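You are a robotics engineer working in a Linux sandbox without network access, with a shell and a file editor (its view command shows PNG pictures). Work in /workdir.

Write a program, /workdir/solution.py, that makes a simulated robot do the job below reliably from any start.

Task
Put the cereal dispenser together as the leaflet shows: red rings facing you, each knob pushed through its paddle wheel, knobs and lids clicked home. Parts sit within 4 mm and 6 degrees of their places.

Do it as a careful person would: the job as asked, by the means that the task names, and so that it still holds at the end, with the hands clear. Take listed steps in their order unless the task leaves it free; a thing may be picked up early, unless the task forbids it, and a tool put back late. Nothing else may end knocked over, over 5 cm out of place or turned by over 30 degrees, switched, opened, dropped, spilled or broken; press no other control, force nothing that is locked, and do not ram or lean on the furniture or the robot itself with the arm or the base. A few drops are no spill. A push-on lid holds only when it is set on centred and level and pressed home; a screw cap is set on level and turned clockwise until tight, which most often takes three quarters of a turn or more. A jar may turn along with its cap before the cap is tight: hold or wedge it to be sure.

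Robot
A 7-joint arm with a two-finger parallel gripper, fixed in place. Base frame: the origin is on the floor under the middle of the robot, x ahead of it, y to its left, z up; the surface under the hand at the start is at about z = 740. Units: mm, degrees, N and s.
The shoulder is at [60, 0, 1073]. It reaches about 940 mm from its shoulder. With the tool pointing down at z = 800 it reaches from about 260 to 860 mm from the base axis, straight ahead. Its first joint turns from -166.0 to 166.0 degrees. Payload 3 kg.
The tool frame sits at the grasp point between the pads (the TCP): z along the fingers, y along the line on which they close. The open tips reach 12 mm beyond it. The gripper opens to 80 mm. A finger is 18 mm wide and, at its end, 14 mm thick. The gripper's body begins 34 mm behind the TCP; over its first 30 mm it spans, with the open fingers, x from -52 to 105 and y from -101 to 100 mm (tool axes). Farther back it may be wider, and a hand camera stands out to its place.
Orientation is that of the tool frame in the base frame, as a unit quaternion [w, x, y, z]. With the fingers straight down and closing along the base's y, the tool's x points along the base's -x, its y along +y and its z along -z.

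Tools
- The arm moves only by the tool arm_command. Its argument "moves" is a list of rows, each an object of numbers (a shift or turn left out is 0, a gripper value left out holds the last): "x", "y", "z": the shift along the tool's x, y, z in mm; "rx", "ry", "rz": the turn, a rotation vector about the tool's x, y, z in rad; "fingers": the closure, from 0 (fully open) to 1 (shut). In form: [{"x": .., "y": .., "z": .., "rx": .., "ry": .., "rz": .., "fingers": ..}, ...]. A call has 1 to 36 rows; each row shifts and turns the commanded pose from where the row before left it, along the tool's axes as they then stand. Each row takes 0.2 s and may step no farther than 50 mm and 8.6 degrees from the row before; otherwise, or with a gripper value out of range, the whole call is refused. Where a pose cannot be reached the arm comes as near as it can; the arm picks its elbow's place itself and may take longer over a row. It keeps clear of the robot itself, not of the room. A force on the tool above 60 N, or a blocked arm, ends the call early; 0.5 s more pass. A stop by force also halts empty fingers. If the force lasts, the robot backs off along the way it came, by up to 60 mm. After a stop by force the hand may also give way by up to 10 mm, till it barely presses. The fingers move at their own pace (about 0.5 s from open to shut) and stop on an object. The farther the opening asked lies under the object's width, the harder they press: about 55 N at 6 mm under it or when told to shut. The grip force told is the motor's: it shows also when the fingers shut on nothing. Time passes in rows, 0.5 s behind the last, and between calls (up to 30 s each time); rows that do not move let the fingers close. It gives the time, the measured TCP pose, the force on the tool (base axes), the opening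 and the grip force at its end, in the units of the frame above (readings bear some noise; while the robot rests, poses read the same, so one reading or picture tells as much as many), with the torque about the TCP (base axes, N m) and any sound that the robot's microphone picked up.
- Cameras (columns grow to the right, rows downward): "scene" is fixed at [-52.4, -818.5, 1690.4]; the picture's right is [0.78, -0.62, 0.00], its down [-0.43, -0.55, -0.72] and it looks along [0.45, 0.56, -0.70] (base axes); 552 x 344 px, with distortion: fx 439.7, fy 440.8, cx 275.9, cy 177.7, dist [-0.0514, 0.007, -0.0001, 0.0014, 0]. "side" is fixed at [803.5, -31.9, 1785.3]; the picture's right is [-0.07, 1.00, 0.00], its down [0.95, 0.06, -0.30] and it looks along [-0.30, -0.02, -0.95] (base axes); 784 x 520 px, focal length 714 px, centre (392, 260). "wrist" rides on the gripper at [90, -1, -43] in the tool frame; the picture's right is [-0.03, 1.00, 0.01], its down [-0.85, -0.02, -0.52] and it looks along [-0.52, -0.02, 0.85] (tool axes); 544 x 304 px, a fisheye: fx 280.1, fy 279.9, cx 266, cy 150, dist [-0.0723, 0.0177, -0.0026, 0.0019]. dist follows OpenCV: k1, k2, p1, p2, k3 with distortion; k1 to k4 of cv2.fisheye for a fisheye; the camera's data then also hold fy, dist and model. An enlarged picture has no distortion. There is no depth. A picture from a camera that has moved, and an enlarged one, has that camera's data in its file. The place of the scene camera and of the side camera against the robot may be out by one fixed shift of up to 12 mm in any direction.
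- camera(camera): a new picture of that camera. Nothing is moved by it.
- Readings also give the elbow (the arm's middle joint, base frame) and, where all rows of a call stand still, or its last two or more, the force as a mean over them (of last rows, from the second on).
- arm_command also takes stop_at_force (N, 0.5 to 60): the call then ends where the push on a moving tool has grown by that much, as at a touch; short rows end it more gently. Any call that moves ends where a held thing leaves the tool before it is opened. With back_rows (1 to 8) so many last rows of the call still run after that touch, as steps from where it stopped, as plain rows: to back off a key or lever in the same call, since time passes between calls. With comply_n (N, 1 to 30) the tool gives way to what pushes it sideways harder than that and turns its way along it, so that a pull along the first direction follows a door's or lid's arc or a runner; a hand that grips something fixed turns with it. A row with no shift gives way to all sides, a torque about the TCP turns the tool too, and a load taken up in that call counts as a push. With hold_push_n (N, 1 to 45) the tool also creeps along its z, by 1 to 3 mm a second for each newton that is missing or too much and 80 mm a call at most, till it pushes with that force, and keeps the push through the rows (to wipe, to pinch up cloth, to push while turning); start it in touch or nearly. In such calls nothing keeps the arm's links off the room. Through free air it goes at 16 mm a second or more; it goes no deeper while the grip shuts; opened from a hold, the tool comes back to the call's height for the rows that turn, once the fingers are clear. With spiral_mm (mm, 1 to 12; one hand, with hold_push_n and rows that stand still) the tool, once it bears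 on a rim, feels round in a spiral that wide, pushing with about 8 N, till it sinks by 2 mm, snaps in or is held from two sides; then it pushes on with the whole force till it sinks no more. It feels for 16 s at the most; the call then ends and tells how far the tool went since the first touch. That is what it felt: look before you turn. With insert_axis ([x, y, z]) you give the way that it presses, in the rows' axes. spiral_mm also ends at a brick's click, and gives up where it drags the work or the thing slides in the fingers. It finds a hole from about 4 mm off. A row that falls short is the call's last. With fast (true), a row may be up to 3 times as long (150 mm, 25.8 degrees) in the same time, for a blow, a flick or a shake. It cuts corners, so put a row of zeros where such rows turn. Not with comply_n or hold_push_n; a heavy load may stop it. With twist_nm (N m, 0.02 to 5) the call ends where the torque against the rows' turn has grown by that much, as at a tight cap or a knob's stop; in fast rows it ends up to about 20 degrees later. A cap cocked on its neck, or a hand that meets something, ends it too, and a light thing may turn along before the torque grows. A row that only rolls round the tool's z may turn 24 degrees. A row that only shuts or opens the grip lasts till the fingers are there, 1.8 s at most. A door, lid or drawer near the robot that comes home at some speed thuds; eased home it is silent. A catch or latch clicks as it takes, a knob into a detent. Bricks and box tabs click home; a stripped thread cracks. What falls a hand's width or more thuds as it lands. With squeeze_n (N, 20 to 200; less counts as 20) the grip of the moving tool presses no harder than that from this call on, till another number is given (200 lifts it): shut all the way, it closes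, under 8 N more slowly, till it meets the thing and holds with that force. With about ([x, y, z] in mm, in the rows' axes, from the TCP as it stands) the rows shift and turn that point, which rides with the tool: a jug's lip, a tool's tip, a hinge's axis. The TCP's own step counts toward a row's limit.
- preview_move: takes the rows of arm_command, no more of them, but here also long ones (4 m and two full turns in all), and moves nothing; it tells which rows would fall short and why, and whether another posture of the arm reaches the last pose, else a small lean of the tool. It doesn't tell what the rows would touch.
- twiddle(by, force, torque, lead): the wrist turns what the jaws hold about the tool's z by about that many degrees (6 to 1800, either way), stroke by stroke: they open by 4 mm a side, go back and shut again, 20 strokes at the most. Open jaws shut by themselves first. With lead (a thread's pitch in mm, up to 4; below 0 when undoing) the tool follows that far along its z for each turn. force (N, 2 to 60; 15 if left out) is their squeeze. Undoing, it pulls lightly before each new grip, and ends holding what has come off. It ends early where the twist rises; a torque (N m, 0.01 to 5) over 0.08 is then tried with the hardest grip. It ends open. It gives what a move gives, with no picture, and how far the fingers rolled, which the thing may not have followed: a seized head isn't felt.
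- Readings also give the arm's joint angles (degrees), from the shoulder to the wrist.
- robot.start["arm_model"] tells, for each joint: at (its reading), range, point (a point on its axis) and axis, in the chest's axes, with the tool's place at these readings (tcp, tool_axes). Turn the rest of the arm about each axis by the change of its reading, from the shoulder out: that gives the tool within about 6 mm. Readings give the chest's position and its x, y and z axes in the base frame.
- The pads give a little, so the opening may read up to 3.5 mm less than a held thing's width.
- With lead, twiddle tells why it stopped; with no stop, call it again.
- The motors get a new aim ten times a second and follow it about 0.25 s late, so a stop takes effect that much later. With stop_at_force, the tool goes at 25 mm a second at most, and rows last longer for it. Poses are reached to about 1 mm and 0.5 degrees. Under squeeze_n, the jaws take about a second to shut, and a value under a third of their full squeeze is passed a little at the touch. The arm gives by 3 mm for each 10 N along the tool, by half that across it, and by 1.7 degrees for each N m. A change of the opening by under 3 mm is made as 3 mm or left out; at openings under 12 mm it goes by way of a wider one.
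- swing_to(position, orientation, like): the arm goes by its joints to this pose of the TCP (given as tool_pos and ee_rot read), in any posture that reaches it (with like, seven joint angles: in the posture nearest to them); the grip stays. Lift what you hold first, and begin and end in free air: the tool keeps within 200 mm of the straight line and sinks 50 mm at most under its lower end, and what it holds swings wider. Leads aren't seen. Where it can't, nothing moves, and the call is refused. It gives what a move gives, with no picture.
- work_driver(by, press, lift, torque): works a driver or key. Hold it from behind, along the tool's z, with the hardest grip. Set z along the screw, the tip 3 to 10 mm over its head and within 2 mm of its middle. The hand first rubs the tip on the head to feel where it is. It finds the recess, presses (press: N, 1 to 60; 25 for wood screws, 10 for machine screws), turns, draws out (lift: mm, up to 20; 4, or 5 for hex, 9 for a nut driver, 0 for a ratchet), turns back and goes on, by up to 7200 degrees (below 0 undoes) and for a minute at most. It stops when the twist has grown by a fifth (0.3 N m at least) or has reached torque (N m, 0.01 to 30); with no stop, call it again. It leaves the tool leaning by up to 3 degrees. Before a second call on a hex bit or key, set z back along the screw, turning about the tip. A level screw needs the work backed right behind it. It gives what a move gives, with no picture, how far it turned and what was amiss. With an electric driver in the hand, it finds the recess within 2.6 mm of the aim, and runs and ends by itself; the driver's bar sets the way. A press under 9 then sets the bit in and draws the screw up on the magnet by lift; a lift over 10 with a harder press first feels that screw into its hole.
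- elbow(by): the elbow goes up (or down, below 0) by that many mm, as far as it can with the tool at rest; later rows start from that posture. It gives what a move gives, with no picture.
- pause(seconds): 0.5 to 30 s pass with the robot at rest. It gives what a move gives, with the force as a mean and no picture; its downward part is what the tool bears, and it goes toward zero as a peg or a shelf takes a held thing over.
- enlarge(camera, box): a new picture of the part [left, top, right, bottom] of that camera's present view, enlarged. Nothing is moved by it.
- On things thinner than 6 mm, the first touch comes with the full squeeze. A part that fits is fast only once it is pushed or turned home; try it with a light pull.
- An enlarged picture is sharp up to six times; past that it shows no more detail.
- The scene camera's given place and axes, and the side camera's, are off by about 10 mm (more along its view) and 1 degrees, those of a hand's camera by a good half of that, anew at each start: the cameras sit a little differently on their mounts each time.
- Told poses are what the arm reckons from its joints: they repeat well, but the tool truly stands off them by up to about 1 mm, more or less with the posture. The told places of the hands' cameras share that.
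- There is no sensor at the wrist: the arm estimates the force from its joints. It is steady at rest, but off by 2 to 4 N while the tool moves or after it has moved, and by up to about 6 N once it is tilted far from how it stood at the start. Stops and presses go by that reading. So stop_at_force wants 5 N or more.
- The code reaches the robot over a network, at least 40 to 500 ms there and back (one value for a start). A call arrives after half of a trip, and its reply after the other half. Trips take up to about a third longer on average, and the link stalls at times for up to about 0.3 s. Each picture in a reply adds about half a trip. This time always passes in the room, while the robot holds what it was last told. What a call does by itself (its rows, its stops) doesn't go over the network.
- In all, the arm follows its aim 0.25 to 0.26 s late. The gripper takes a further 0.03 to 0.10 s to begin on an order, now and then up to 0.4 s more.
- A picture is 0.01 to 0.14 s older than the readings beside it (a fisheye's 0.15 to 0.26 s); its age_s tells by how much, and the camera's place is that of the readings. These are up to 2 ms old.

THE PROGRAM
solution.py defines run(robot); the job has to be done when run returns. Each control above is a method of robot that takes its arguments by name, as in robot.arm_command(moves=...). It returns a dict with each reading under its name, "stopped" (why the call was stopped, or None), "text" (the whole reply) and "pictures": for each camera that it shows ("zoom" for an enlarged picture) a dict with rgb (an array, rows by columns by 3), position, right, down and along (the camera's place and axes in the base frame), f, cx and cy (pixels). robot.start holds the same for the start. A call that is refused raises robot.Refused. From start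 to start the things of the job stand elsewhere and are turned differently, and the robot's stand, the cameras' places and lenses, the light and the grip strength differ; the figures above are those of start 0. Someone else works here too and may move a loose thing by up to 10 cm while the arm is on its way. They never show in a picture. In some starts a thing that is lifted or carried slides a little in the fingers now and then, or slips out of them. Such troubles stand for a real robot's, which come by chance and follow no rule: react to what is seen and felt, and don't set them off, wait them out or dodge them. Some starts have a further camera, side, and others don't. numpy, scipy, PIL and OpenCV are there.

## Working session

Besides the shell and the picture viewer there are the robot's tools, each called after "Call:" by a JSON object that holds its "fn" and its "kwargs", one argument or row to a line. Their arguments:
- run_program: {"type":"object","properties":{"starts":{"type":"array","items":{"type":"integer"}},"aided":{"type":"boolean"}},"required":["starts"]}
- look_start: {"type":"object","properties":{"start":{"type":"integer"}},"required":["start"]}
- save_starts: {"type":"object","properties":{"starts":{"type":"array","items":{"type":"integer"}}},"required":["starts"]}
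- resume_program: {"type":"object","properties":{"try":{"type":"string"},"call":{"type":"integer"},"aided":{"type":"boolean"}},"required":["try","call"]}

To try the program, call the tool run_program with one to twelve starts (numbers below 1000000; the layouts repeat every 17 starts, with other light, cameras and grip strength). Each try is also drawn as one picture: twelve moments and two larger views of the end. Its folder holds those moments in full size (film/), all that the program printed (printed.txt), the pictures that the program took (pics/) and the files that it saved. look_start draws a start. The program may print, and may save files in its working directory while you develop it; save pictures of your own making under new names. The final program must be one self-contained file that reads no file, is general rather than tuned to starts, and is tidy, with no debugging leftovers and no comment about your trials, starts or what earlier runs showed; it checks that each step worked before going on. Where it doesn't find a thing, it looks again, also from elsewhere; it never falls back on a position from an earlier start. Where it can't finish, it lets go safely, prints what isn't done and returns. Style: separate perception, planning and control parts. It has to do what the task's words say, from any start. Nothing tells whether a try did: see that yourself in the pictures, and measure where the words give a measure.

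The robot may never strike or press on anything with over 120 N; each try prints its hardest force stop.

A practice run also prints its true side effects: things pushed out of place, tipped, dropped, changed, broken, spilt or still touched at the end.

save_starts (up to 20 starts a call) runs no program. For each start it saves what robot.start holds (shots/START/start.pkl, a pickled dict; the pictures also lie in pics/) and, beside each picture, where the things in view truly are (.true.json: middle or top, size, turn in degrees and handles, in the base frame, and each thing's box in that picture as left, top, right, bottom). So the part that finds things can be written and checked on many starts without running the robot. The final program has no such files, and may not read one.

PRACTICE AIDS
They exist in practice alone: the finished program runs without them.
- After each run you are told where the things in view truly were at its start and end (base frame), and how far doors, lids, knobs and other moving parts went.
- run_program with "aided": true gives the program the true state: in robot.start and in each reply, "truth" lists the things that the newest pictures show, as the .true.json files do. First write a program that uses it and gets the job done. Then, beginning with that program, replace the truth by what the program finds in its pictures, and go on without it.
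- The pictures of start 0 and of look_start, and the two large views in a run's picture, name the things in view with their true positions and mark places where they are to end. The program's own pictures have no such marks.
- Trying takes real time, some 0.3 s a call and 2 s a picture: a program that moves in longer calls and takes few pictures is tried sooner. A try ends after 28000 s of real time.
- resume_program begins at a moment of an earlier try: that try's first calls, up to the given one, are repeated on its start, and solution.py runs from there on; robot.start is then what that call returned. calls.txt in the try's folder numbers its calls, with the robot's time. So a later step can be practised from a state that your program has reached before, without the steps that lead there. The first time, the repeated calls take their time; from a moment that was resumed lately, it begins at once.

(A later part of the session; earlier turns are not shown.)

```bash
cd /workdir && cat src/g_vision.py src/h_kinematics.py
```

```text
# How far a fit may move a part: along x, y, z and about x, y, z.
ROUGH = (6, 6, 0, 0, 0, 6)
LEANING = (5, 5, 6, 7, 7, 5)
FINE = (2, 2, 0.7, 0, 0, 2)
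SEATED = (2, 2, 3, 2, 2, 2)
GRIPPED = (3, 0.6, 3, 0.7, 4, 0.7)  # in the tool's frame: a part slides and swivels between the pads


class Vision:
    """Takes pictures with the wrist camera and lays the parts' shapes on them."""

    def __init__(self, robot, arm, scene):
        self.robot, self.arm, self.scene = robot, arm, scene
        self.whole = Picture(robot.start["pictures"]["wrist"])
        self.told_mount = inv(arm.pose) @ self.whole.told
        self.mount = self.told_mount  # the camera's pose in the tool's frame

    def snap(self, points=None, mask_fingers=True):
        """A whole picture, or one that is enlarged about some points."""
        self.arm.rest()
        if points is None:
            picture = Picture(self.robot.camera(camera="wrist")["pictures"]["wrist"])
        else:
            box = self.whole.box_about(carry(inv(self.arm.pose @ self.mount), points))
            picture = Picture(self.robot.enlarge(camera="wrist", box=box)["pictures"]["zoom"], self.whole)
        picture.tool = picture.told @ inv(self.told_mount)
        picture.fingers = finger_places(self.arm.opening)
        for place in picture.fingers if mask_fingers else []:
            picture.cover(FINGER_BULK, inv(self.mount) @ place)
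        return picture

    def snap_part(self, part, wider=1.0):
        self.arm.rest()
        if self.scene.held:
            self.scene.held.pose = self.arm.pose @ self.scene.in_hand
        middle = self.scene.middle(part)
        return self.snap(middle + wider * (self.scene.bulk(part.kind, part.pose) - middle))

    def snap_fingers(self):
        tips = [carry(self.arm.pose @ place, FINGER.triangles[:, 0]) for place in finger_places(self.arm.opening)]
        return self.snap(np.concatenate(tips), mask_fingers=False)

    def views(self, pictures):
        return [(picture, picture.tool @ self.mount) for picture in pictures]

    def calibrate(self, stand, pictures, of_fingers):
        """Finds the camera's place on the hand together with the stand's pose, its front, and the kit's size."""
        def improve(state, pictures, of_fingers, share):
            _, place, scale, mount = state

            def of_stand(tool, values):
                return inv(tool @ mount @ nudge(values[5:])) @ place @ upright(values[:3], values[3]) @ np.diag(
                    [scale + values[4]] * 3 + [1])

            def of_finger(finger, values):
                return inv(mount @ nudge(values[5:])) @ finger

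            sights = [Sight(picture, STAND.shape, partial(of_stand, picture.tool), []) for picture in pictures]
            sights += [Sight(picture, FINGER, partial(of_finger, finger), [])
                       for picture in of_fingers for finger in picture.fingers]
            values, support = fit(sights, share * np.array([6, 6, 5, 2, 0.04, 4, 4, 5, 0.5, 0.5, 0.5]))
            return support, place @ upright(values[:3], values[3]), scale + values[4], mount @ nudge(values[5:])

        close = [picture for picture in pictures if picture.whole]
        states = [(0, stand.pose @ turn("z", yaw), self.scene.scale, self.mount) for yaw in (0, 180)]
        for _ in range(3):
            states = [improve(state, close, [], 1.0) for state in states]
        state = max(states, key=itemgetter(0))
        for fingers in ([], of_fingers):
            state = improve(state, pictures, fingers, 0.4)
        if state[0] > STAND.clear:
            _, stand.pose, self.scene.scale, self.mount = state
            self.scene.table = stand.pose[2, 3]
        return state[0] > STAND.clear

    def measure(self, part, pictures, spread, frame=None):
        """The support and the pose of the best fit near the part's pose; the spread is meant in the frame."""
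        frame = pose(self.scene.middle(part)) if frame is None else frame

        def place(seen_frame, member, values):
            return seen_frame @ nudge(values) @ self.scene.sized(inv(frame) @ member.pose)

        sights = [Sight(picture, member.kind.shape, partial(place, inv(camera) @ frame, member),
                        self.scene.in_the_way(member, camera))
                  for (picture, camera), member in product(self.views(pictures), self.scene.group(part))]
        values, support = fit(sights, spread)
        return support, frame @ nudge(values) @ inv(frame) @ part.pose

    def track(self, part, spread):
        """Looks at a part and corrects its pose. Tells whether it is there."""
        support, found = self.measure(part, [self.snap_part(part)], spread)
        if support > part.kind.clear:
            self.scene.move(part, found)
        return support > part.kind.clear

    def track_held(self):
        """Looks how the held part sits in the fingers, between which it may have slid. Tells whether it saw that."""
        scene, part = self.scene, self.scene.held
        picture, fits = self.snap_part(part), []
        support, found = self.measure(part, [picture], np.multiply(GRIPPED, (0.3, 1, 0.3, 1, 0.2, 1)), picture.tool)
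        for slide, swivel in product((0, 5, 10, 15), (0, -9, 9)):
            part.pose = shift(z=-slide) @ picture.tool @ turn("y", swivel) @ scene.in_hand
            fits.append(self.measure(part, [picture], GRIPPED, picture.tool))
        part.pose = max(fits, key=itemgetter(0))[1]
        slid = self.measure(part, [picture], GRIPPED, picture.tool)
        if slid[0] > support + 0.08:
            support, found = slid
        if support > part.kind.clear:
            scene.in_hand = inv(picture.tool) @ found
        part.pose = picture.tool @ scene.in_hand
        return support > part.kind.clear

    def track_stand(self, stand):
        """Finds the stand again, with what is fitted to it, even if it was pushed aside. Tells whether it did."""
        whole, before, fits = self.snap(), stand.pose, []
        for _, place in [(0, before), *plan_matches(self.views([whole]), STAND, STAND.lies[0], self.scene, 3)]:
            place = upright((*place[:2, 3], self.scene.table), heading(before) + wrap(heading(place) - heading(before), 180))
            for _ in range(2):
                self.scene.move(stand, place)
                support, place = self.measure(stand, [whole], ROUGH)
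            fits.append((support - min(0.06, sum(gap(before, place)) / 200), place))
        self.scene.move(stand, max(fits, key=itemgetter(0))[1])
        if self.track(stand, (2, 2, 0, 0, 0, 1)):
            return True
        self.scene.move(stand, before)
        return False

    def is_seated(self, part):
        """Looks whether the part sits where it is meant to. Its distance from the camera is the least certain."""
        picture = self.snap_part(part)
        support, found = self.measure(part, [picture], SEATED)
        middle = self.scene.middle(part)
        offset = carry(found @ inv(part.pose), middle) - middle
        view = unit(middle - (picture.tool @ self.mount)[:3, 3])
        return support > part.kind.clear and norm(offset - 0.5 * (offset @ view) * view) < 3.5 and gap(found, part.pose)[1] < 4.5

    def candidates(self, kind, pictures, fallen):
        """Things on the table that may be parts of that kind, as laid out or also fallen; the likeliest first."""
        scene, views, rated, distinct = self.scene, self.views(pictures), [], []
        for lie in kind.lies if fallen else kind.lies[:1]:
            for score, place in plan_matches(views, kind, lie, scene, 5 if fallen and kind.lies[1:] else 8):
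                if fallen:
                    place = outline_matches(views, kind, scene, scene.middle(Part(kind, place)))[0]
                support, place = self.measure(Part(kind, place), pictures, ROUGH)
                rated.append((score * support, Part(kind, place)))
        for _, part in sorted(rated, key=itemgetter(0), reverse=True):
            if all(norm(scene.middle(part) - scene.middle(other)) > 20 for other in distinct):
                distinct.append(part)
        return distinct

    def identify(self, part, pictures):
        """Finds how a loose part lies, level or leaning on something. Tells whether it is such a part at all."""
        scene, kind, views, fits = self.scene, part.kind, self.views(pictures), []
        guesses = outline_matches(views, kind, scene, scene.middle(part))[:4]
        for guess, doubt in [(part.pose, 0.04), *((guess, 0) for guess in guesses)]:
            part.pose = guess
            for spread, handicap in ((ROUGH, doubt), (FINE, doubt), (LEANING, 0.1), (LEANING, 0.1)):
                support, part.pose = self.measure(part, pictures, spread)
                fits.append((support - handicap, part.pose))
        support, part.pose = max(fits, key=itemgetter(0))
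        return support > kind.clear and (not kind.tint or any(
            picture.stands_out(kind.shape, scene.sized(inv(camera) @ part.pose), kind.tint) > 0.17
            for picture, camera in views))

    def face_ring(self, chute, pictures):
        """Turns the chute's frame so that its front is the side with the red ring, or the only side not seen bare."""
        possible = {0, 90, 180, 270}
        for picture, yaw in ((picture, yaw) for picture in pictures for yaw in range(0, 360, 90)):
            face = inv(picture.tool @ self.mount) @ self.scene.sized(chute.pose @ turn("z", yaw)) @ RING
            points = carry(face, [circle(8, 0), circle(8, 0) + (-17, 17, 0)])
            if unit(face[:3, 2]) @ unit(face[:3, 3]) < -0.12 and picture.shows(points).all():
                ring, wall = np.median(picture.tones(picture.project(points), 0.7) @ RED, axis=1)
                if ring - wall > 0.2:
                    possible = {yaw}
                    break
                possible.discard(yaw)
        if len(possible) == 1:
            chute.pose = chute.pose @ turn("z", *possible)
        return len(possible) == 1


# ======================================================================================================
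# Planning
# ======================================================================================================

def hand(position, yaw=0.0, pitch=0.0):
    """A tool pose with the fingers down. The camera trails the heading yaw; pitch swings the tips ahead."""
    return upright(position, yaw) @ turn("y", 180 - pitch)


class Kinematics:
    """The arm's joints: where they put the tool, and a posture with the elbow up for a pose."""

    def __init__(self, reading):
        model = reading["arm_model"]
        chest = pose(reading["chest position"], np.transpose(reading["chest axes"]))
        self.zero = np.array(model["at"])
        self.points = carry(chest, model["point"])
        self.axes = unit(np.array(model["axis"]) @ chest[:3, :3].T)
        self.tool = chest @ pose(model["tcp"], np.transpose(model["tool_axes"]))
        self.low, self.high = np.transpose(model["range"]) + np.array([[5], [-5]])
        self.low[1:4], self.high[2] = (-62, -55, 36), 55  # the elbow stays up, and short of stretched

    def forward(self, joints):
        """The tool's pose, and a point and the direction of each joint's axis."""
        link, points, axes = np.eye(4), [], []
        for point, axis, angle in zip(self.points, self.axes, joints - self.zero):
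            points.append(carry(link, point))
            axes.append(link[:3, :3] @ axis)
            spin = cv2.Rodrigues(axis * np.radians(angle))[0]
            link = link @ pose(point - spin @ point, spin)
        return link @ self.tool, np.array(points), np.array(axes)

    def posture(self, target):
        """Joint angles that reach the pose, or None."""
        azimuth = bearing(target[:3, 3] - self.points[0])
        middle = (self.low[6] + self.high[6]) / 2
        roll = middle + wrap(azimuth - bearing(target[:3, 1]) + 90 - middle)
        easy = np.clip([azimuth, 10, 0, 115, 0, 55, roll], self.low + 1, self.high - 1)
        pull = np.array([0.002, 0.002, 0.03, 0.002, 0.01, 0.002, 0.002])

        def misses(joints):
            tool = self.forward(joints)[0]
            twist = cv2.Rodrigues(tool[:3, :3] @ target[:3, :3].T)[0].ravel()
            return np.r_[tool[:3, 3] - target[:3, 3], 200 * twist, pull * (joints - easy)]

        def slopes(joints):
            tool, points, axes = self.forward(joints)
            return np.r_[np.radians(np.c_[np.cross(axes, tool[:3, 3] - points), 200 * axes].T), np.diag(pull)]

        for swivel in (0, 80, -80):
            guess = easy + swivel * np.array([0, 0, 0, 0, 1, 0, 0])
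            guess[6] = np.clip(middle + wrap(roll - swivel - middle), self.low[6] + 1, self.high[6] - 1)
            best = least_squares(misses, guess, slopes, (self.low, self.high), ftol=1e-3, max_nfev=50)
            if norm(best.fun[:6]) < 1.0:
                return best.x
            if best.x[3] < self.low[3] + 2:
                break
        return None

    def forearm(self, joints):
        """Balls that cover the forearm and the wrist: their middles and radii."""
        _, points, axes = self.forward(joints)
        wrist, along, across = points[5], axes[4], axes[5]
        last = points[6] + axes[6] * ((wrist - points[6]) @ axes[6])
        middles = [wrist, wrist + 78 * across, wrist + 80 * across - 75 * along, wrist + 45 * across - 150 * along,
                   wrist - 230 * along, last - 35 * axes[6], last + 25 * axes[6], last + 70 * axes[6]]
        return np.array(middles), np.array([55, 55, 45, 55, 60, 52, 52, 48])
```

```bash
cd /workdir && cat src/i_planner.py src/k_arm.py
```

```text
SURVEY_HEIGHT = 410  # of the camera over the table; the hand then passes over everything on it
BACK = shift(z=-40)  # from a grip to where the fingers are clear of the part
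HOVER = 45  # from that much higher still, the part is in the middle of the picture


@dataclass(eq=False)
class Grip:
    tool: np.ndarray  # the tool's pose in the part's frame
    width: float  # of the part between the pads
    opening: float  # of the fingers before and after
    drop: float  # how far over its seat the part is let go, where the fingers cannot follow it


def grips(kind, scale, for_fitting):
    """The ways to hold a part. There are more of them for only moving it about the table or turning it over."""
    def grip(spot, yaw, pitch, width, drop=0.0, play=11.0):
        return Grip(hand(scale * np.array(spot), yaw, pitch), scale * width, min(80, scale * width + play), drop)

    others = []
    if kind is STAND:  # by the bridge between its holes
        fitting = [grip((6, 0, 108), yaw, 0, 75) for yaw in (0, 180)]
    elif kind is TRAY:  # by a side wall, short of the shelf
        fitting = [grip((x, y, 18.5), 0, pitch, 2.7, play=20)
                   for y, (x, pitch) in product((-98.6, 98.6), ((-28, 10), (-38, 0), (-42, -8)))]
        others = [grip((0, y, 18.5), 0, -30, 2.7, play=20) for y in (-98.6, 98.6)]
    elif kind is CHUTE:  # across two walls
        fitting = [grip((0, 0, 49), 0, pitch, 56) for pitch in (0, 18, -18, 34, -36)]
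        others = [grip((side * x, 0, z), 0, side * pitch, 56) for side in (-1, 1)
                  for x, z, pitch in ((-12, 48, 30), (-12, 48, 60), (-12, 40, 90), (-16, 28, 118), (-16, 26, 152))]
        others.append(grip((0, 0, 25), 0, 180, 56))
    elif kind is WHEEL:  # by its two ends, or by the rim of one
        fitting = [grip((0, 0, 21), 90, 0, 46, drop=6)]
        fitting += [grip((x, 0, 1), 0, pitch, 45, drop=26 + abs(pitch) / 6)
                    for x, pitch in ((-19, 0), (-19, 18), (-19, 32), (19, -25))]
        others = [grip((-19, 0, 0), 0, pitch, 45) for pitch in (65, 90)]
    elif kind is KNOB:  # by the wing's ends, with the camera over the shaft
        height = 12.3 / scale - 7.8
        fitting = [grip((2, 0, height), 180, 0, 41.5)]
        others = [grip((x, 0, height + abs(pitch) / 15), yaw, pitch, width) for (x, width), (yaw, pitch) in
                  product(((2, 41.5), (30, 7.9)), ((0, 0), (0, -15), (0, -30), (180, 0)))]
    elif kind is HOPPER:  # by a wall, toward the corner over which the hand leans; else by its neck or skirt
        fitting = [grip((np.clip(-0.45 * pitch, -14, 14), y, min(125, 117 + abs(pitch) / 3)), 0, pitch, 2.9, play=14)
                   for y, pitch in product((-41.4, 41.4), (0, 13, -13, 24, -24, 35, -35, 45, -45))]
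        others = [grip((-20 * side, 0, 15 + pitch / 10), 0, side * pitch, 53)
                  for side, pitch in product((-1, 1), (65, 90, 115))]
        others += [grip((x, 0, 4), 0, pitch, 64.4) for x, pitch in ((0, 180), (-20, 140), (20, -125))]
    else:  # a lid, by its handle
        fitting = [grip((0, 0, 27 + abs(pitch) / 12), yaw, pitch, 22.4)
                   for yaw, pitch in product((0, 45), (0, 18, -20, -32))]
    return fitting if for_fitting else [replace(way, drop=0) for way in fitting] + others


def awkwardness(tool, joints):
    """How far the hand is from hanging straight down with its camera toward the robot, and the arm from plain."""
    yaw = wrap(bearing(tool[:3, 1]) - 90 - bearing(tool[:3, 3]))
    return (180 - lean(tool)) / 15 + abs(yaw) / 90 + (abs(joints[2]) + abs(joints[4])) / 40


class Planner:
    """Chooses grips, viewpoints and routes that the arm reaches and that keep clear of the work."""

    def __init__(self, reading, scene, vision):
        self.kinematics, self.scene, self.vision = Kinematics(reading), scene, vision
        self.tried = []  # tool poses that were used before, so that a second attempt differs from the first
        self.body = np.concatenate([lattice(low, high, 16) for low, high in (
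            ((-26, -102, -110), (26, 102, -34)), ((-52, -45, -110), (33, 45, -34)), ((-32, -75, -110), (32, 75, -34)))])
        self.camera = np.r_[lattice((-18, -24, -30), (20, 24, 14), 16), lattice((-55, -20, -90), (20, 20, -30), 25)]

    def arm_balls(self, joints):
        """The tool's pose, and the middles and radii of balls that cover the hand, its camera and the forearm."""
        tool = self.kinematics.forward(joints)[0]
        middles, radii = self.kinematics.forearm(joints)
        points = carry(tool, np.r_[self.body, self.camera + self.vision.mount[:3, 3]])
        return tool, np.r_[points, middles], np.r_[np.zeros(len(points)), radii]

    def room(self, joints, opening, part, in_hand=None):
        """The least distance from the arm and its load to the work. The fingers are free to touch the part."""
        tool, middles, radii = self.arm_balls(joints)
        if in_hand is not None:
            load = self.scene.bulk(part.kind, tool @ in_hand)
            middles, radii = np.r_[middles, load], np.r_[radii, np.zeros(len(load))]
        fingers = [carry(tool @ place, FINGER_BULK.triangles[:, 0]) for place in finger_places(opening)]
        return min(self.scene.distance(np.concatenate(fingers), part).min(),
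                   (np.minimum(self.scene.distance(middles, part), middles[:, 2] - self.scene.table) - radii).min())

    def wall_room(self, joints):
        _, middles, radii = self.arm_balls(joints)
        return (self.scene.wall_gap(middles) - radii).min()

    def above(self, tool, height):
        """The pose that much higher and its joint angles, drawn toward the middle of the arm's reach if need be."""
        outward = unit(tool[:3, 3] * (1, 1, 0)) * np.sign(550 - norm(tool[:2, 3]))
        for drawn in (0, 25, 50, 90, 140):
            raised = pose(height * UP + min(drawn, height) * outward) @ tool
            joints = self.kinematics.posture(raised)
            if joints is not None and self.wall_room(joints) > 3:
                return raised, joints
        return None, None

    def cost(self, tool, grip, part):
        """What speaks against coming to this pose and leaving it again; infinite if that cannot be done."""
        if lean(tool) < 114 or abs(tool[2, 1]) > 0.42:
            return np.inf
        joints = self.kinematics.posture(tool)
        if joints is None or abs(joints[2]) > 25:
            return np.inf
        room = min(self.room(joints, grip.opening, part), self.wall_room(joints) - 4)
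        ways = map(self.kinematics.posture, (shift(z=HOVER) @ tool, tool @ BACK))
        if room < 1 or any(way is None or self.room(way, grip.opening, part) < 1 for way in ways):
            return np.inf
        if self.above(tool @ BACK, HOVER)[0] is None:
            return np.inf
        overhang = self.scene.overhang(self.arm_balls(joints)[1]).max()
        repeats = sum(max(gap(tool, other)) < 8 for other in self.tried)
        return awkwardness(tool, joints) + max(0, 16 - room) / 3 + max(0, overhang - 30) / 30 + 2 * repeats

    def takings(self, parts, for_fitting):
        """The ways to take up one of some like parts: the cost, the part, the grip and the spin that it is under."""
        kind = parts[0].kind
        ways = [(self.cost(part.pose @ spun @ grip.tool, grip, part), part, grip, spun)
                for part, grip, spun in product(parts, grips(kind, self.scene.scale, for_fitting), kind.spins)]
        return [way for way in ways if way[0] < np.inf]

    def plan(self, takings, goal, spins_after):
        """Which part to take to the goal, by which grip, and how it is then turned there; or None."""
        plans, giving = [], {}
        for taking, part, grip, spun in takings:
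            for spin in spins_after(spun):
                key = part, grip, id(spin)
                if key not in giving:
                    giving[key] = self.cost(shift(z=grip.drop) @ goal @ spin @ grip.tool, grip, part) + grip.drop / 8
                plans.append((taking + giving[key], part, replace(grip, tool=spun @ grip.tool), spin @ inv(spun)))
        cost, *plan = min(plans, key=itemgetter(0), default=[np.inf])
        return plan if cost < np.inf else None

    def plan_fitting(self, parts, seat):
        """A plan for one of some like parts. A chute has to stand, so that its ring is known, and keeps its front."""
        kind, takings = parts[0].kind, self.takings(parts, True)
        if kind is CHUTE:
            return self.plan([way for way in takings if lean(way[1].pose) < 45], seat, lambda spun: [spun])
        return self.plan(takings, seat, lambda _: [spin for spin in kind.spins if lean(spin) < 1])

    def moves(self, part, lies, spots):
        """Plans, each with its goal, for putting the part down in one of these lies at a free spot."""
        scene, takings = self.scene, self.takings([part], False) if lies else []
        for lie, spot in product(lies, spots):
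            for yaw in range(0, lie.symmetry, 45):
                goal = scene.laid(lie, spot, bearing(spot) - 25 - yaw)
                if lie.steady and scene.distance(scene.bulk(part.kind, goal), part).min() > 25:
                    if plan := self.plan(takings, goal, lambda _: part.kind.spins):
                        yield plan, goal

    def plan_making_room(self, wanted, seat):
        """A move that sets a fallen part up, or frees a hemmed-in one: it or a neighbour goes where another was."""
        def lies_from(part, as_it_is):
            return part.kind.lies[:part.kind.lies.index(scene.lie_of(part)[0]) + as_it_is]

        scene, fallback = self.scene, None
        gaps = {part: scene.distance_to(part, scene.bulk(wanted.kind, wanted.pose)).min() - (part is wanted)
                for part in scene.parts if part.side is None}
        for part in sorted((part for part in gaps if gaps[part] < 120), key=gaps.get):
            spots = scene.spots[np.argsort(abs(norm(scene.spots[:, :2], axis=1) - 520) / 3 - scene.distance(scene.spots, part))]
            for plan, goal in self.moves(part, lies_from(part, True), spots[:6]):
                fallback = fallback or (plan, goal)
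                origin, part.pose = part.pose, goal
                helps = self.plan_fitting([wanted], seat) or any(self.moves(wanted, lies_from(wanted, False), spots[:2]))
                part.pose = origin
                if helps:
                    return plan, goal
        if not fallback:
            raise Setback(f"the {wanted.kind.name} cannot be reached")
        return fallback

    def is_free(self, tool, opening):
        joints = self.kinematics.posture(tool)
        if joints is None or self.wall_room(joints) < 25:
            return False
        return self.room(joints, opening, self.scene.held, self.scene.in_hand) > 25

    def viewpoint(self, point, yaw, slant, height):
        """A pose with the camera at that height over the table, looking at the point along yaw and slanted."""
        mount, outward = self.vision.mount, bearing(point)
        tilt = np.degrees(np.arctan2(-mount[0, 2], mount[2, 2]))
        easy_slant = np.degrees(np.arctan2(norm(point[:2]) - 420, height))
        for easing, rise in product(np.linspace(0, 1, 9), (0, 60, 120)):
            tool = hand((0, 0, 0), yaw + easing * wrap(outward - yaw), slant + easing * (easy_slant - slant) - tilt)
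            camera = tool @ mount
            distance = (point[2] - self.scene.table - height - rise) / camera[2, 2]
            tool[:3, 3] = point - carry(camera, (0, 0, distance))
            if norm((tool @ mount)[:2, 3]) > 270 and self.is_free(tool, 80):
                return tool
        return None

    def view_past_load(self, target, tool, opening):
        """A pose near the given one, turned the same way, from which the held part hides little of the target."""
        scene, mount, rated = self.scene, self.vision.mount, []
        blockers = [(FINGER_BULK, inv(mount) @ place) for place in finger_places(opening)]
        blockers.append((scene.held.kind.shape, scene.sized(inv(mount) @ scene.in_hand)))
        for offset in product(range(-70, 71, 35), range(-70, 71, 35), (55, 95, 135)):
            seen = scene.sized(inv(pose(offset) @ tool @ mount) @ target.pose)
            points, _ = Sight(self.vision.whole, target.kind.shape, None, blockers).visible(seen, 8)
            whole, _ = target.kind.shape.outline(inv(seen)[:3, 3], 8)
            rated.append((len(points) / len(whole) - norm(offset) / 500, pose(offset) @ tool))
        for _, view in sorted(rated, key=itemgetter(0), reverse=True):
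            if self.is_free(view, opening):
                return view
        raise Setback(f"the {target.kind.name} cannot be seen from anywhere")

    def inboard(self, tool, joints):
        """The pose and joint angles, drawn so far from the wall that the hand can swing and turn."""
        lacking = 200 - self.scene.wall_gap(tool[:3, 3])
        drawn = pose(-lacking * self.scene.wall[:3, 1]) @ tool
        posture = self.kinematics.posture(drawn) if lacking > 0 else None
        return (tool, joints) if posture is None else (drawn, posture)

    def route(self, start, joints, target, opening):
        """Four poses with their joint angles: above the start, before and after the swing, and above the target."""
        scene = self.scene
        for height in min(start[2, 3], target[2, 3]) + np.arange(0, 480, 30):
            first = self.above(start, height - start[2, 3]) if height > start[2, 3] else (start, joints)
            last = self.above(target, max(0, height - target[2, 3]))
            if first[0] is None or last[0] is None:
                continue
            stops = [first, self.inboard(*first), self.inboard(*last), last]
            legs = [np.linspace(one, other, 2 + int(np.abs(other - one).max() / 3))
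                    for (_, one), (_, other) in zip(stops, stops[1:])]
            if (all(self.room(angles, opening, scene.held, scene.in_hand) > 22 for angles in np.concatenate(legs))
                    and min(map(self.wall_room, legs[1])) > 15):
                return stops
        raise Setback("there is no free way for the arm")


# ======================================================================================================
# Control
# ======================================================================================================

class Setback(Exception):
    """A step did not go as planned."""


class Arm:
    """Moves the tool to poses in the base frame. It tracks the commanded pose, from which rows are counted."""

    def __init__(self, robot):
        self.robot = robot
        self.clicked = False
        self._note(robot.start)
        self.aim = self.pose.copy()

    def _note(self, reply):
        axes = Rotation.from_quat(np.roll(reply["ee_rot"], -1)).as_matrix()
        self.pose = pose(reply["tool_pos"], axes)
        self.joints = np.array(reply["joint angles"])
        self.force = np.array(reply["contact_force"])
        self.opening = reply["width"]
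        self.clicked |= any(sound in reply["text"] for sound in ("snap", "click"))
        self.rested = False
        return not reply["stopped"]

    def _rows(self, target, pace):
        step = step_between(self.aim, target)
        count = max(1, int(np.ceil(max(norm(step[:3]) / pace, norm(step[3:]) / min(8.0, pace)))))
        rows = []
        for done in range(count):
            way = nudge(step * done / count)[:3, :3].T @ step[:3]
            rows.append(dict(zip(("x", "y", "z", "rx", "ry", "rz"), (np.r_[way, np.radians(step[3:])] / count).tolist())))
        return rows

    def move(self, target, pace=30.0, **options):
        """Goes straight to the pose, by pace mm a row. Tells whether it got there without being stopped."""
        rows = self._rows(target, pace)
        arrived = all(self._note(self.robot.arm_command(moves=rows[first:first + 36], **options))
                      for first in range(0, len(rows), 36))
        distance, angle = gap(self.pose, target)
        on_course = arrived and distance < 3 + 0.6 * norm(self.force) and angle < 5
        self.aim = target.copy() if on_course and "comply_n" not in options else self.pose.copy()
        return arrived and distance < 15 + 0.5 * norm(self.force)

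    def swing(self, target, joints):
        """Goes to the pose by the joints, into the given posture."""
        quaternion = np.roll(Rotation.from_matrix(target[:3, :3]).as_quat(), 1)
        arrived = self._note(self.robot.swing_to(position=target[:3, 3].tolist(), orientation=quaternion.tolist(),
                                                 like=joints.tolist()))
        self.aim = target.copy() if arrived else self.pose.copy()
        return arrived

    def feel_in(self, direction, force):
        """Feels for a seat in a spiral while pushing along the direction."""
        axis = self.aim[:3, :3].T @ direction
        self._note(self.robot.arm_command(moves=[{"z": 0}] * 4, hold_push_n=force, spiral_mm=4, insert_axis=axis.tolist()))
        self.aim = self.pose.copy()

    def set_fingers(self, opening, **options):
        closure = float(np.clip(1 - opening / 80, 0, 1))
        self._note(self.robot.arm_command(moves=[{"fingers": closure}], **options))

    def rest(self):
        """Lets the arm settle, so that pictures and forces are those of the pose that it tells."""
        if not self.rested:
            self._note(self.robot.pause(seconds=0.5))
            self.rested = True
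```

```bash
cd /workdir && cat src/l_handler.py src/m_job.py; cat dev/tail.py
```

```text
class Handler:
    """Takes the hand along planned routes and handles parts, checking each move by sight and touch."""

    def __init__(self, arm, scene, vision, planner):
        self.arm, self.scene, self.vision, self.planner = arm, scene, vision, planner
        self.grip = None  # by which the held part was taken
        self.origin = None  # where it stood

    def go(self, target, pace=30.0, **options):
        """A straight move through free air."""
        if max(gap(self.arm.aim, target)) > 0.05:
            self.expect(self.arm.move(target, pace, **options), "the arm was stopped on its way")

    def creep(self, target):
        """A straight move close to the work, which a touch ends."""
        self.go(target, pace=5, stop_at_force=8)

    def back_off(self):
        """Lifts the held part, or draws the empty fingers back."""
        self.go(shift(z=HOVER) @ self.arm.aim if self.scene.held else self.arm.aim @ BACK, pace=15)

    def swing(self, target, joints):
        """A move by the joints through free air; in short stages if the arm finds no way in one."""
        arm = self.arm
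        try:
            self.expect(arm.swing(target, joints), "the arm was stopped on its way")
        except arm.robot.Refused:
            for stage in np.linspace(arm.joints, joints, 2 + int(np.abs(joints - arm.joints).max() / 20))[1:]:
                with suppress(arm.robot.Refused):
                    self.expect(arm.swing(self.planner.kinematics.forward(stage)[0], stage), "the arm was stopped")
            self.go(target)

    def travel(self, target):
        first, before, after, last = self.planner.route(self.arm.aim, self.arm.joints, target, self.arm.opening)
        self.go(first[0])
        self.go(before[0])
        self.swing(*after)
        self.go(last[0], stop_at_force=12)
        self.go(target, stop_at_force=12)

    def hover(self, tool, height=HOVER):
        raised, _ = self.planner.above(tool, height)
        self.expect(raised is not None, "the arm does not reach there")
        self.travel(raised)

    def look_at(self, point, yaw=0.0, slant=24.0, height=SURVEY_HEIGHT):
        """Points the camera at a place, turned by yaw from looking outward. Tells whether it could."""
        view = self.planner.viewpoint(point, bearing(point) + yaw, slant, height)
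        if view is not None:
            self.travel(view)
        return view is not None

    def check_hold(self):
        scene, part = self.scene, self.scene.held
        if part and self.arm.opening < self.grip.width / 2:
            part.pose = self.arm.pose @ scene.in_hand
            scene.held = scene.in_hand = None
            scene.let_fall(part)
            raise Setback(f"the {part.kind.name} slipped out of the fingers")

    def expect(self, condition, otherwise):
        self.check_hold()
        if not condition:
            raise Setback(otherwise)

    def sight(self, part):
        seen = self.vision.track_held() if part is self.scene.held else self.vision.track(part, FINE)
        self.expect(seen, f"the {part.kind.name} is not where it was")

    def pick(self, part, grip):
        arm, scene = self.arm, self.scene
        self.planner.tried.append(part.pose @ grip.tool)
        arm.set_fingers(80)
        self.hover(part.pose @ grip.tool @ BACK)
        self.sight(part)
        arm.set_fingers(grip.opening)
        self.creep(part.pose @ grip.tool @ BACK)
        self.sight(part)
        arm.move(part.pose @ grip.tool, pace=3, stop_at_force=8)
        short = step_between(arm.pose, part.pose @ grip.tool)[:3]
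        self.grip, self.origin = grip, part.pose
        if norm(short) < 4:
            arm.set_fingers(0)
        if norm(short) >= 4 or abs(arm.opening - grip.width) > max(1.6, 0.08 * grip.width):
            raise Setback(f"the fingers missed the {part.kind.name}")
        scene.held, scene.in_hand = part, pose(short * (1, 0, 1)) @ inv(grip.tool)
        self.back_off()

    def bring(self, side, turned):
        """Carries the held part over its seat and looks at the part that takes it. Gives the pose of the seat."""
        scene, part = self.scene, self.scene.held
        host, tool = scene.host(part.kind, side), scene.seat(part.kind, side) @ turned @ inv(scene.in_hand)
        self.travel(self.planner.view_past_load(host, tool, self.arm.opening))
        self.sight(host)
        self.sight(part)
        return scene.seat(part.kind, side) @ turned

    def hold_at(self, place):
        """Takes the held part to that pose, and makes sure by sight that it is there."""
        scene = self.scene
        self.creep(place @ inv(scene.in_hand))
        self.sight(scene.held)
        self.creep(place @ inv(scene.in_hand))

    def lower(self, goal, depth):
        """Lines the held part up over a seat of that depth and sets it in."""
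        height = (self.arm.aim @ self.scene.in_hand)[2, 3] - goal[2, 3]
        self.creep(shift(z=max(height - 20, depth + 25)) @ goal @ inv(self.scene.in_hand))
        self.hold_at(shift(z=depth + 8) @ goal)
        self.set_in(goal, 3.5)

    def set_in(self, goal, tolerance):
        """Takes the held part down to its seat, giving way to the rim, and feels for the seat if it stops short."""
        arm, part, tool = self.arm, self.scene.held, goal @ inv(self.scene.in_hand)
        arm.move(shift(z=-5) @ tool, pace=3, stop_at_force=12, comply_n=3)
        self.check_hold()
        if arm.pose[2, 3] > tool[2, 3] + tolerance:
            arm.feel_in(-UP, 12)
        self.expect(arm.pose[2, 3] < tool[2, 3] + tolerance, f"the {part.kind.name} does not go into its seat")

    def press_home(self, direction, forces):
        """Pushes the held part along the direction, harder each time, until it clicks. Tells whether it did."""
        arm = self.arm
        for force in forces:
            if not arm.clicked:
                arm.move(pose((3 + 0.45 * (force + arm.force @ direction)) * direction) @ arm.aim, pace=2,
                         stop_at_force=max(6, force + arm.force @ direction))
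                self.check_hold()
        arm.move(arm.pose, pace=4)
        return arm.clicked

    def release(self):
        scene = self.scene
        scene.held.pose = self.arm.pose @ scene.in_hand
        scene.held = scene.in_hand = None
        self.arm.set_fingers(self.grip.opening)

    def put_down(self, goal):
        """Sets the held part on the table."""
        arm, scene, part = self.arm, self.scene, self.scene.held
        self.planner.tried.append(goal @ self.grip.tool)
        self.hover(goal @ self.grip.tool, 60)
        self.vision.track_held()
        tool = goal @ inv(scene.in_hand)
        self.creep(shift(z=30) @ tool)
        arm.move(shift(z=-6) @ tool, pace=3, stop_at_force=8 + max(0, -arm.force[2]))
        self.check_hold()
        self.release()
        part.pose = goal
        self.back_off()

    def set_down_here(self):
        """Lowers the held part onto whatever is under it, and lets go."""
        arm = self.arm
        arm.move(shift(z=self.scene.table - arm.aim[2, 3]) @ arm.aim, pace=5, stop_at_force=8 + max(0, -arm.force[2]))
        self.release()
        self.back_off()

    def empty_hand(self):
        """Puts back what the hand holds, and takes it up from the work."""
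        if not self.scene.held and self.grip and self.arm.opening < self.grip.opening - 3:
            self.arm.set_fingers(self.grip.opening)
        with suppress(Setback):
            self.back_off()
        if self.scene.held:
            self.put_down(self.origin)
        raised, _ = self.planner.above(self.arm.aim, max(0, self.scene.table + 260 - self.arm.aim[2, 3]))
        if raised is not None:
            self.go(raised, pace=15)


# ======================================================================================================
# The job
# ======================================================================================================

PATIENCE = 7  # setbacks at one step after which the job is given up


class Job:
    def __init__(self, robot):
        self.arm, self.scene = Arm(robot), Scene()
        self.vision = Vision(robot, self.arm, self.scene)
        self.planner = Planner(robot.start, self.scene, self.vision)
        self.handler = Handler(self.arm, self.scene, self.vision, self.planner)
        self.troubles = Setback, robot.Refused
        self.stand = None

    # ------------------------------------------------------------------------------------------ finding

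    def survey(self, spots, yaw=0.0):
        """Whole pictures of these spots on the table."""
        self.arm.set_fingers(14)
        return [self.vision.snap() for x, y in spots if self.handler.look_at(np.array([x, y, self.scene.table]), yaw)]

    def find_stand(self):
        for reach in (520, 640, 420):
            pictures = self.survey([(reach, y) for y in (-180, 60, 300)])
            of_fingers = [self.vision.snap_fingers()]
            self.arm.set_fingers(60)
            of_fingers.append(self.vision.snap_fingers())
            self.arm.set_fingers(80)
            stand = Part(STAND, plan_matches(self.vision.views(pictures), STAND, STAND.lies[0], self.scene, 1)[0][1], 0)
            for yaw, slant, height in ((-55, 40, 290), (0, 42, 330), (75, 30, 320), (170, 22, 350)):
                if self.handler.look_at(carry(stand.pose, (0, 0, 58)), yaw, slant, height):
                    pictures.append(self.vision.snap_part(stand))
            if self.vision.calibrate(stand, pictures, of_fingers):
                self.stand = stand
                self.scene.parts.append(stand)
                self.scene.bound([carry(stand.pose, circle(450, 0))])
                return
        raise Setback("the stand was not found")

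    def find_stand_again(self):
        self.arm.set_fingers(80)
        if not any(self.handler.look_at(self.scene.middle(self.stand), yaw, 35) and self.vision.track_stand(self.stand)
                   for yaw in (0, 50, -50)):
            raise Setback("the stand was not found")

    def find_parts(self):
        """Looks for the loose parts where they were last, then searches the table until none is missing."""
        scene = self.scene
        known = [part for part in scene.parts if part.side is None]
        scene.parts = [part for part in scene.parts if part.side is not None]
        last_seen = [part.pose[:2, 3] for part in known if not self.adopt(replace(part))]
        spots = np.array([(20, 320), (-170, 300), (-170, 0), (-170, -260), (0, -240)])
        for yaw, wider in ((0, 1.0), (30, 1.3), (-30, 0.7)):
            pictures = self.survey([*last_seen, *self.stand.pose[:2, 3] + wider * spots], yaw) if scene.missing() else []
            if len(scene.parts) == 1:
                scene.wall = table_end(self.vision.views(pictures), self.stand.pose[:3, 3])
            for kind in sorted(scene.missing(), key=lambda kind: -kind.lies[0].plan_height):
                for part in self.vision.candidates(kind, pictures, fallen=bool(known or yaw))[:5]:
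                    self.adopt(part)
        scene.note_layout()
        if scene.missing():
            raise Setback("not found: " + ", ".join(kind.name for kind in scene.missing()))

    def adopt(self, part):
        """Adds a thing to the known parts if a closer look shows that it is a missing one. Tells whether it did."""
        scene = self.scene
        wanted = part.kind in scene.missing() and scene.may_hold(part.kind, scene.middle(part))
        if wanted and self.confirm(part) and scene.may_hold(part.kind, scene.middle(part)):
            scene.parts.append(part)
        return part in scene.parts

    def confirm(self, part):
        """Looks at a loose part from two sides, and round a standing chute until its ring shows."""
        middle, top = self.scene.middle(part), self.scene.top(part) - self.scene.table
        looks = (self.vision.snap_part(part, 1.3) for yaw in (-35, 35, 100, -100, 170)
                 if self.handler.look_at(middle, yaw, 30, max(340, top + 220)))
        pictures = list(islice(looks, 2))
        if not (pictures and self.vision.identify(part, pictures)):
            return False
        if part.kind is CHUTE and lean(part.pose) < 45:
            return self.vision.face_ring(part, chain(pictures, looks))
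        return True

    # ------------------------------------------------------------------------------------------ the steps

    def turn_stand(self):
        """Turns the stand's front toward the robot, above its neighbours and clear of what is behind it."""
        handler, stand = self.handler, self.stand
        plan = self.planner.plan_fitting([stand], stand.pose @ turn("z", 180))
        handler.expect(plan, "the stand cannot be reached")
        handler.pick(stand, plan[1])
        aloft = handler.origin @ shift(110, 0, 60)
        for yaw in (0, 180):
            handler.travel(aloft @ turn("z", yaw) @ inv(self.scene.in_hand))
        handler.put_down(handler.origin @ turn("z", 180))
        self.find_stand_again()

    def fit_tray(self, side, turned):
        """Sets the tray between the rails, half way in, and slides it home with the open fingers."""
        arm, handler, scene, stand = self.arm, self.handler, self.scene, self.stand
        handler.travel(stand.pose @ shift(-130, 0, 150) @ turned @ handler.grip.tool)
        handler.sight(stand)
        goal = scene.seat(TRAY, side) @ shift(-50 * scene.scale) @ turned
        back = pose(-70 * stand.pose[:3, 0])
        handler.creep(shift(z=34) @ back @ goal @ inv(scene.in_hand))
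        handler.creep(shift(z=34) @ goal @ inv(scene.in_hand))
        handler.set_in(goal, 7)
        handler.release()
        handler.go(shift(z=30) @ pose(-15 * stand.pose[:3, 0]) @ arm.aim)
        arm.set_fingers(80)
        pusher = stand.pose @ hand((-64 * scene.scale - 11, 0, 16 * scene.scale + 18), 0, 20)
        handler.go(shift(z=25) @ back @ pusher)
        handler.creep(back @ pusher)
        arm.move(pose(2 * stand.pose[:3, 0]) @ pusher, pace=4, stop_at_force=7)
        handler.go(pose(-30 * stand.pose[:3, 0] + 20 * UP) @ pusher)

    def fit_chute(self, side, turned):
        self.handler.lower(self.handler.bring(side, turned), 20)
        self.handler.release()

    def fit_wheel(self, side, turned):
        """A wheel that is let go high up may wedge, so it is evened down with a finger on each end."""
        arm, handler, scene = self.arm, self.handler, self.scene
        drop = handler.grip.drop
        handler.lower(shift(z=drop) @ handler.bring(side, turned), 37 - drop)
        handler.release()
        if drop > 10:
            handler.back_off()
            arm.set_fingers(32 * scene.scale)
            pusher = scene.seat(WHEEL, side) @ hand((0, 0, 22.5 * scene.scale + 9), 90)
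            handler.hover(pusher)
            arm.move(pusher, pace=3, stop_at_force=8)

    def fit_knob(self, side, turned):
        arm, handler, scene = self.arm, self.handler, self.scene
        goal = handler.bring(side, turned)
        ahead, length = goal[:3, 0], 50.4 * scene.scale
        handler.go(goal @ shift(-length - 20, 0, 45) @ inv(scene.in_hand))
        handler.hold_at(goal @ shift(-length - 12))
        outside, tool = arm.aim, goal @ inv(scene.in_hand)

        def left():
            return (tool[:3, 3] - arm.pose[:3, 3]) @ ahead

        arm.clicked = False
        for _ in range(3):
            arm.move(pose(left() * ahead) @ arm.aim, pace=2, stop_at_force=6)
            handler.check_hold()
            if left() < 6:
                break
            arm.feel_in(ahead, 6)
        if left() > 6 or not handler.press_home(ahead, (10, 16, 25, 45)):
            handler.go(pose((outside[:3, 3] - arm.aim[:3, 3]) @ ahead * ahead) @ arm.aim, pace=4)
            raise Setback("the knob does not click home")
        handler.release()

    def fit_hopper(self, side, turned):
        self.handler.lower(self.handler.bring(side, turned), 8)
        self.handler.release()

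    def fit_lid(self, side, turned):
        handler = self.handler
        goal = handler.bring(side, turned)
        self.arm.clicked = False
        handler.lower(shift(z=2) @ goal, 7)
        handler.expect(handler.press_home(-UP, (20, 35, 50)), "the lid does not click home")
        handler.release()

    def fetch(self, kind, seat):
        """Takes up a part for that seat, after setting it up or making room. Gives how it will be turned there."""
        handler, loose = self.handler, self.scene.of_kind(kind, [None])
        for _ in range(5):
            if plan := self.planner.plan_fitting(loose, seat):
                handler.pick(*plan[:2])
                return plan[2]
            (part, grip, turned), spot = self.planner.plan_making_room(loose[0], seat)
            handler.pick(part, grip)
            handler.put_down(spot @ turned)
            self.arm.set_fingers(80)
            handler.expect(self.confirm(part), f"the {part.kind.name} is not where it was put")
        raise Setback(f"the {kind.name} cannot be reached")

    def sits(self, part):
        """Looks from up to three sides whether a part is in its seat."""
        middle, height = self.scene.middle(part), self.scene.top(part) - self.scene.table + 220
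        return any(self.handler.look_at(middle, yaw, 20, height) and self.vision.is_seated(part) for yaw in (0, 60, -60))

    def install(self, kind, side):
        handler, scene = self.handler, self.scene
        clicks = kind in (KNOB, LID)
        for part, spin in product(scene.of_kind(kind, [None]), kind.spins[:1] if kind is CHUTE else kind.spins):
            if not clicks and max(gap(part.pose @ spin, scene.seat(kind, side))) < 3:
                part.pose, part.side = scene.seat(kind, side), side
                return
        turned = self.fetch(kind, scene.seat(kind, side) @ shift(-50 * (kind is TRAY)))
        part = scene.held
        {TRAY: self.fit_tray, CHUTE: self.fit_chute, WHEEL: self.fit_wheel, KNOB: self.fit_knob,
         HOPPER: self.fit_hopper, LID: self.fit_lid}[kind](side, turned)
        part.pose, part.side = scene.seat(kind, side), side
        handler.back_off()
        handler.hover(self.arm.aim)
        self.arm.set_fingers(80)
        if not (clicks or self.vision.is_seated(part) or self.sits(part)):
            part.side = None
            raise Setback(f"the {kind.name} is not in its place")

    # ------------------------------------------------------------------------------------------ the whole

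    def still_to_do(self):
        sides = {STAND: [0], TRAY: [0], KNOB: [1, -1], LID: [1, -1]}
        return [(kind, side) for kind in KINDS for side in sides.get(kind, [-1, 1]) if not self.scene.of_kind(kind, [side])]

    def take_stock(self):
        """Finds the stand and the parts. A hopper that is no longer on its chute counts as loose again."""
        self.find_stand_again() if self.stand else self.find_stand()
        for hopper in self.scene.of_kind(HOPPER, [-1, 1]):
            if not self.scene.of_kind(LID, [hopper.side]) and not self.sits(hopper):
                hopper.side = None
        self.find_parts()

    def assemble(self):
        """Takes the leaflet's steps. After a setback it empties the hand, looks at everything again and goes on."""
        setbacks = Counter()
        while self.still_to_do() and max(setbacks.values(), default=0) < PATIENCE:
            try:
                if setbacks:
                    self.handler.empty_hand()
                self.take_stock()
                if self.stand.pose[:2, 0] @ self.stand.pose[:2, 3] < 0:
                    self.turn_stand()
                for kind, side in self.still_to_do():
                    self.install(kind, side)
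            except self.troubles as trouble:
                print(f"Setback: {trouble}.")
                setbacks[len(self.still_to_do())] += 1

    def finish(self):
        """Lets go, takes the hand clear of the work, and tells what is not done."""
        with suppress(*self.troubles):
            self.handler.empty_hand()
        with suppress(*self.troubles):
            if self.scene.held:
                self.handler.set_down_here()
            self.handler.travel(hand((380, 0, self.scene.table + 430)))
        left = [kind.name + ("", " (left)", " (right)")[side] for kind, side in self.still_to_do()]
        print("Not done: " + ", ".join(left) + "." if left else "The dispenser is put together.")


def run(robot):
    job = Job(robot)
    job.assemble()
    job.finish()


# ---- development logging (not part of the final program)
import pickle, time, traceback, sys
np.set_printoptions(precision=1, suppress=True, linewidth=200)
_L=[]; _PICS=[]; _JOB=[None]
def _log(*a): _L.append(' '.join(str(x) for x in a))
def _where():
    f=sys._getframe(2); n=[]
    while f:
        if isinstance(f.f_locals.get('self'),(Job,Handler)) and f.f_code.co_name not in('assemble','go','expect','<listcomp>','<genexpr>','_inst'): n.append(f.f_code.co_name)
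        f=f.f_back
    return '/'.join(n[:2][::-1])
class _Robot:
    def __init__(s,r): s.r=r; s.start=r.start; s.Refused=r.Refused; s.n=0; s.q=None; s.truth=None
    def __getattr__(s,name):
        def call(**k):
            try: r=getattr(s.r,name)(**k); s.n+=1
            except s.Refused as e:
                _log('!! REFUSED',name,{a:np.round(b,2) for a,b in k.items() if a!='moves'},e,'from',s.q); raise
            s.q=r.get('joint angles',s.q)
            if r.get('pictures'): s.truth=r.get('truth')
            if 'tool_pos' in r:
                extra=[l for l in r['text'].split('\n') if l and not l.startswith(('time','tool_pos','ee_rot','contact_f','torque','width','finger_f','joint','elbow','chest','mean'))]
                if name!='pause' or extra or norm(r['contact_force'])>5:
                    _log(f"  {s.n} t{r['time']:.0f} {_where()} {name[:5]}",' '.join(f'{a[:4]}{b:.0f}' for a,b in k.items() if a not in('moves','position','orientation','like','seconds','insert_axis')),r['tool_pos'],'F',r['contact_force'],'w',r['width'],' | '.join(e[:75] for e in extra))
            return r
        return call
_measure=Vision.measure
def _m(self,part,pictures,spread,frame=None):
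    sup,found=_measure(self,part,pictures,spread,frame)
    if len(pictures)<=2 and not (sys._getframe(1).f_code.co_name=='track_held' and spread is GRIPPED and len(sys._getframe(1).f_locals['fits'])<12) and sys._getframe(1).f_code.co_name not in('track_stand','identify','candidates'):
      for p in pictures:
        cam=p.tool@self.mount; im=p.rgb[...,::-1].copy()
        for P,col in ((part.pose,(0,0,255)),(found,(0,255,255))):
            pl=self.scene.sized(inv(cam)@P); pts,_=Sight(p,part.kind.shape,None,self.scene.in_the_way(part,cam)).visible(pl,8*norm(pl[:3,3])/p.focal)
            for u in p.project(carry(pl,pts)): cv2.circle(im,tuple(np.rint(u*16).astype(int).tolist()),12,col,-1,cv2.LINE_AA,4)
        i=len(_PICS); fr=part.pose if frame is None else frame
        cv2.putText(im,f'{i} {part.kind.name} {sup:.2f}',(5,20),0,.7,(0,255,255),2); cv2.imwrite(f'o{i:03d}.jpg',im)
        sc=self.scene
        _PICS.append(dict(data={k:v for k,v in p.data.items() if k!='rgb'},png=cv2.imencode('.png',p.rgb)[1],tool=p.tool,fingers=p.fingers,mount=self.mount,kind=part.kind.name,pose=part.pose,found=found,spread=spread,frame=frame,sup=sup,where=_where(),scale=sc.scale,table=sc.table,others=[(o.kind.name,o.pose,o.side) for o in sc.parts if o is not part],truth=self.robot.truth,held=part is sc.held))
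      _log(f'    o{i} {part.kind.name}{"*" if part is sc.held else ""} sup {sup:.2f}',step_between(fr,found@inv(p.tool@sc.in_hand if part is sc.held else part.pose)@fr),'at',found[:3,3],f'{heading(found):.1f}')
    return sup,found
Vision.measure=_m
_identify=Vision.identify
def _id(self,part,pictures):
    before=part.pose; ok=_identify(self,part,pictures); lie,fr=self.scene.lie_of(part)
    if pictures: self.measure(part,pictures,(.01,.01,0,0,0,0)); _PICS[-1]['before']=before
    _log('   id',part.kind.name,ok,'lie',part.kind.lies.index(lie),f'lean {lean(fr):.0f} floor {fr[2,3]-self.scene.table:.0f}'); return ok
Vision.identify=_id
_install=Job.install
def _inst(self,kind,side):
    _log('==',kind.name,side)
    return _install(self,kind,side)
Job.install=_inst
_te=table_end
def table_end(v,m):
    F=_te(v,m); _log('wall',round(heading(F),1),'robot',round(-inv(F)[1,3])); return F
_init=Setback.__init__
def _si(self,*a):
    _init(self,*a); _log('!! SETBACK',_where(),a[0])
    global PATIENCE
    if sum('not found' in l for l in _L)>=2: PATIENCE=0
Setback.__init__=_si
_run=run
def run(robot):
    t=time.process_time()
    try: _run(_Robot(robot))
    except Exception: _log(traceback.format_exc()); print(traceback.format_exc()[-90:])
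    finally:
        _log('cpu',time.process_time()-t); open('log.txt','w').write('\n'.join(_L)+'\n')
        w=robot.start['pictures']['wrist']; pickle.dump(dict(pics=_PICS,whole=w),open('fits.pkl','wb'))
```

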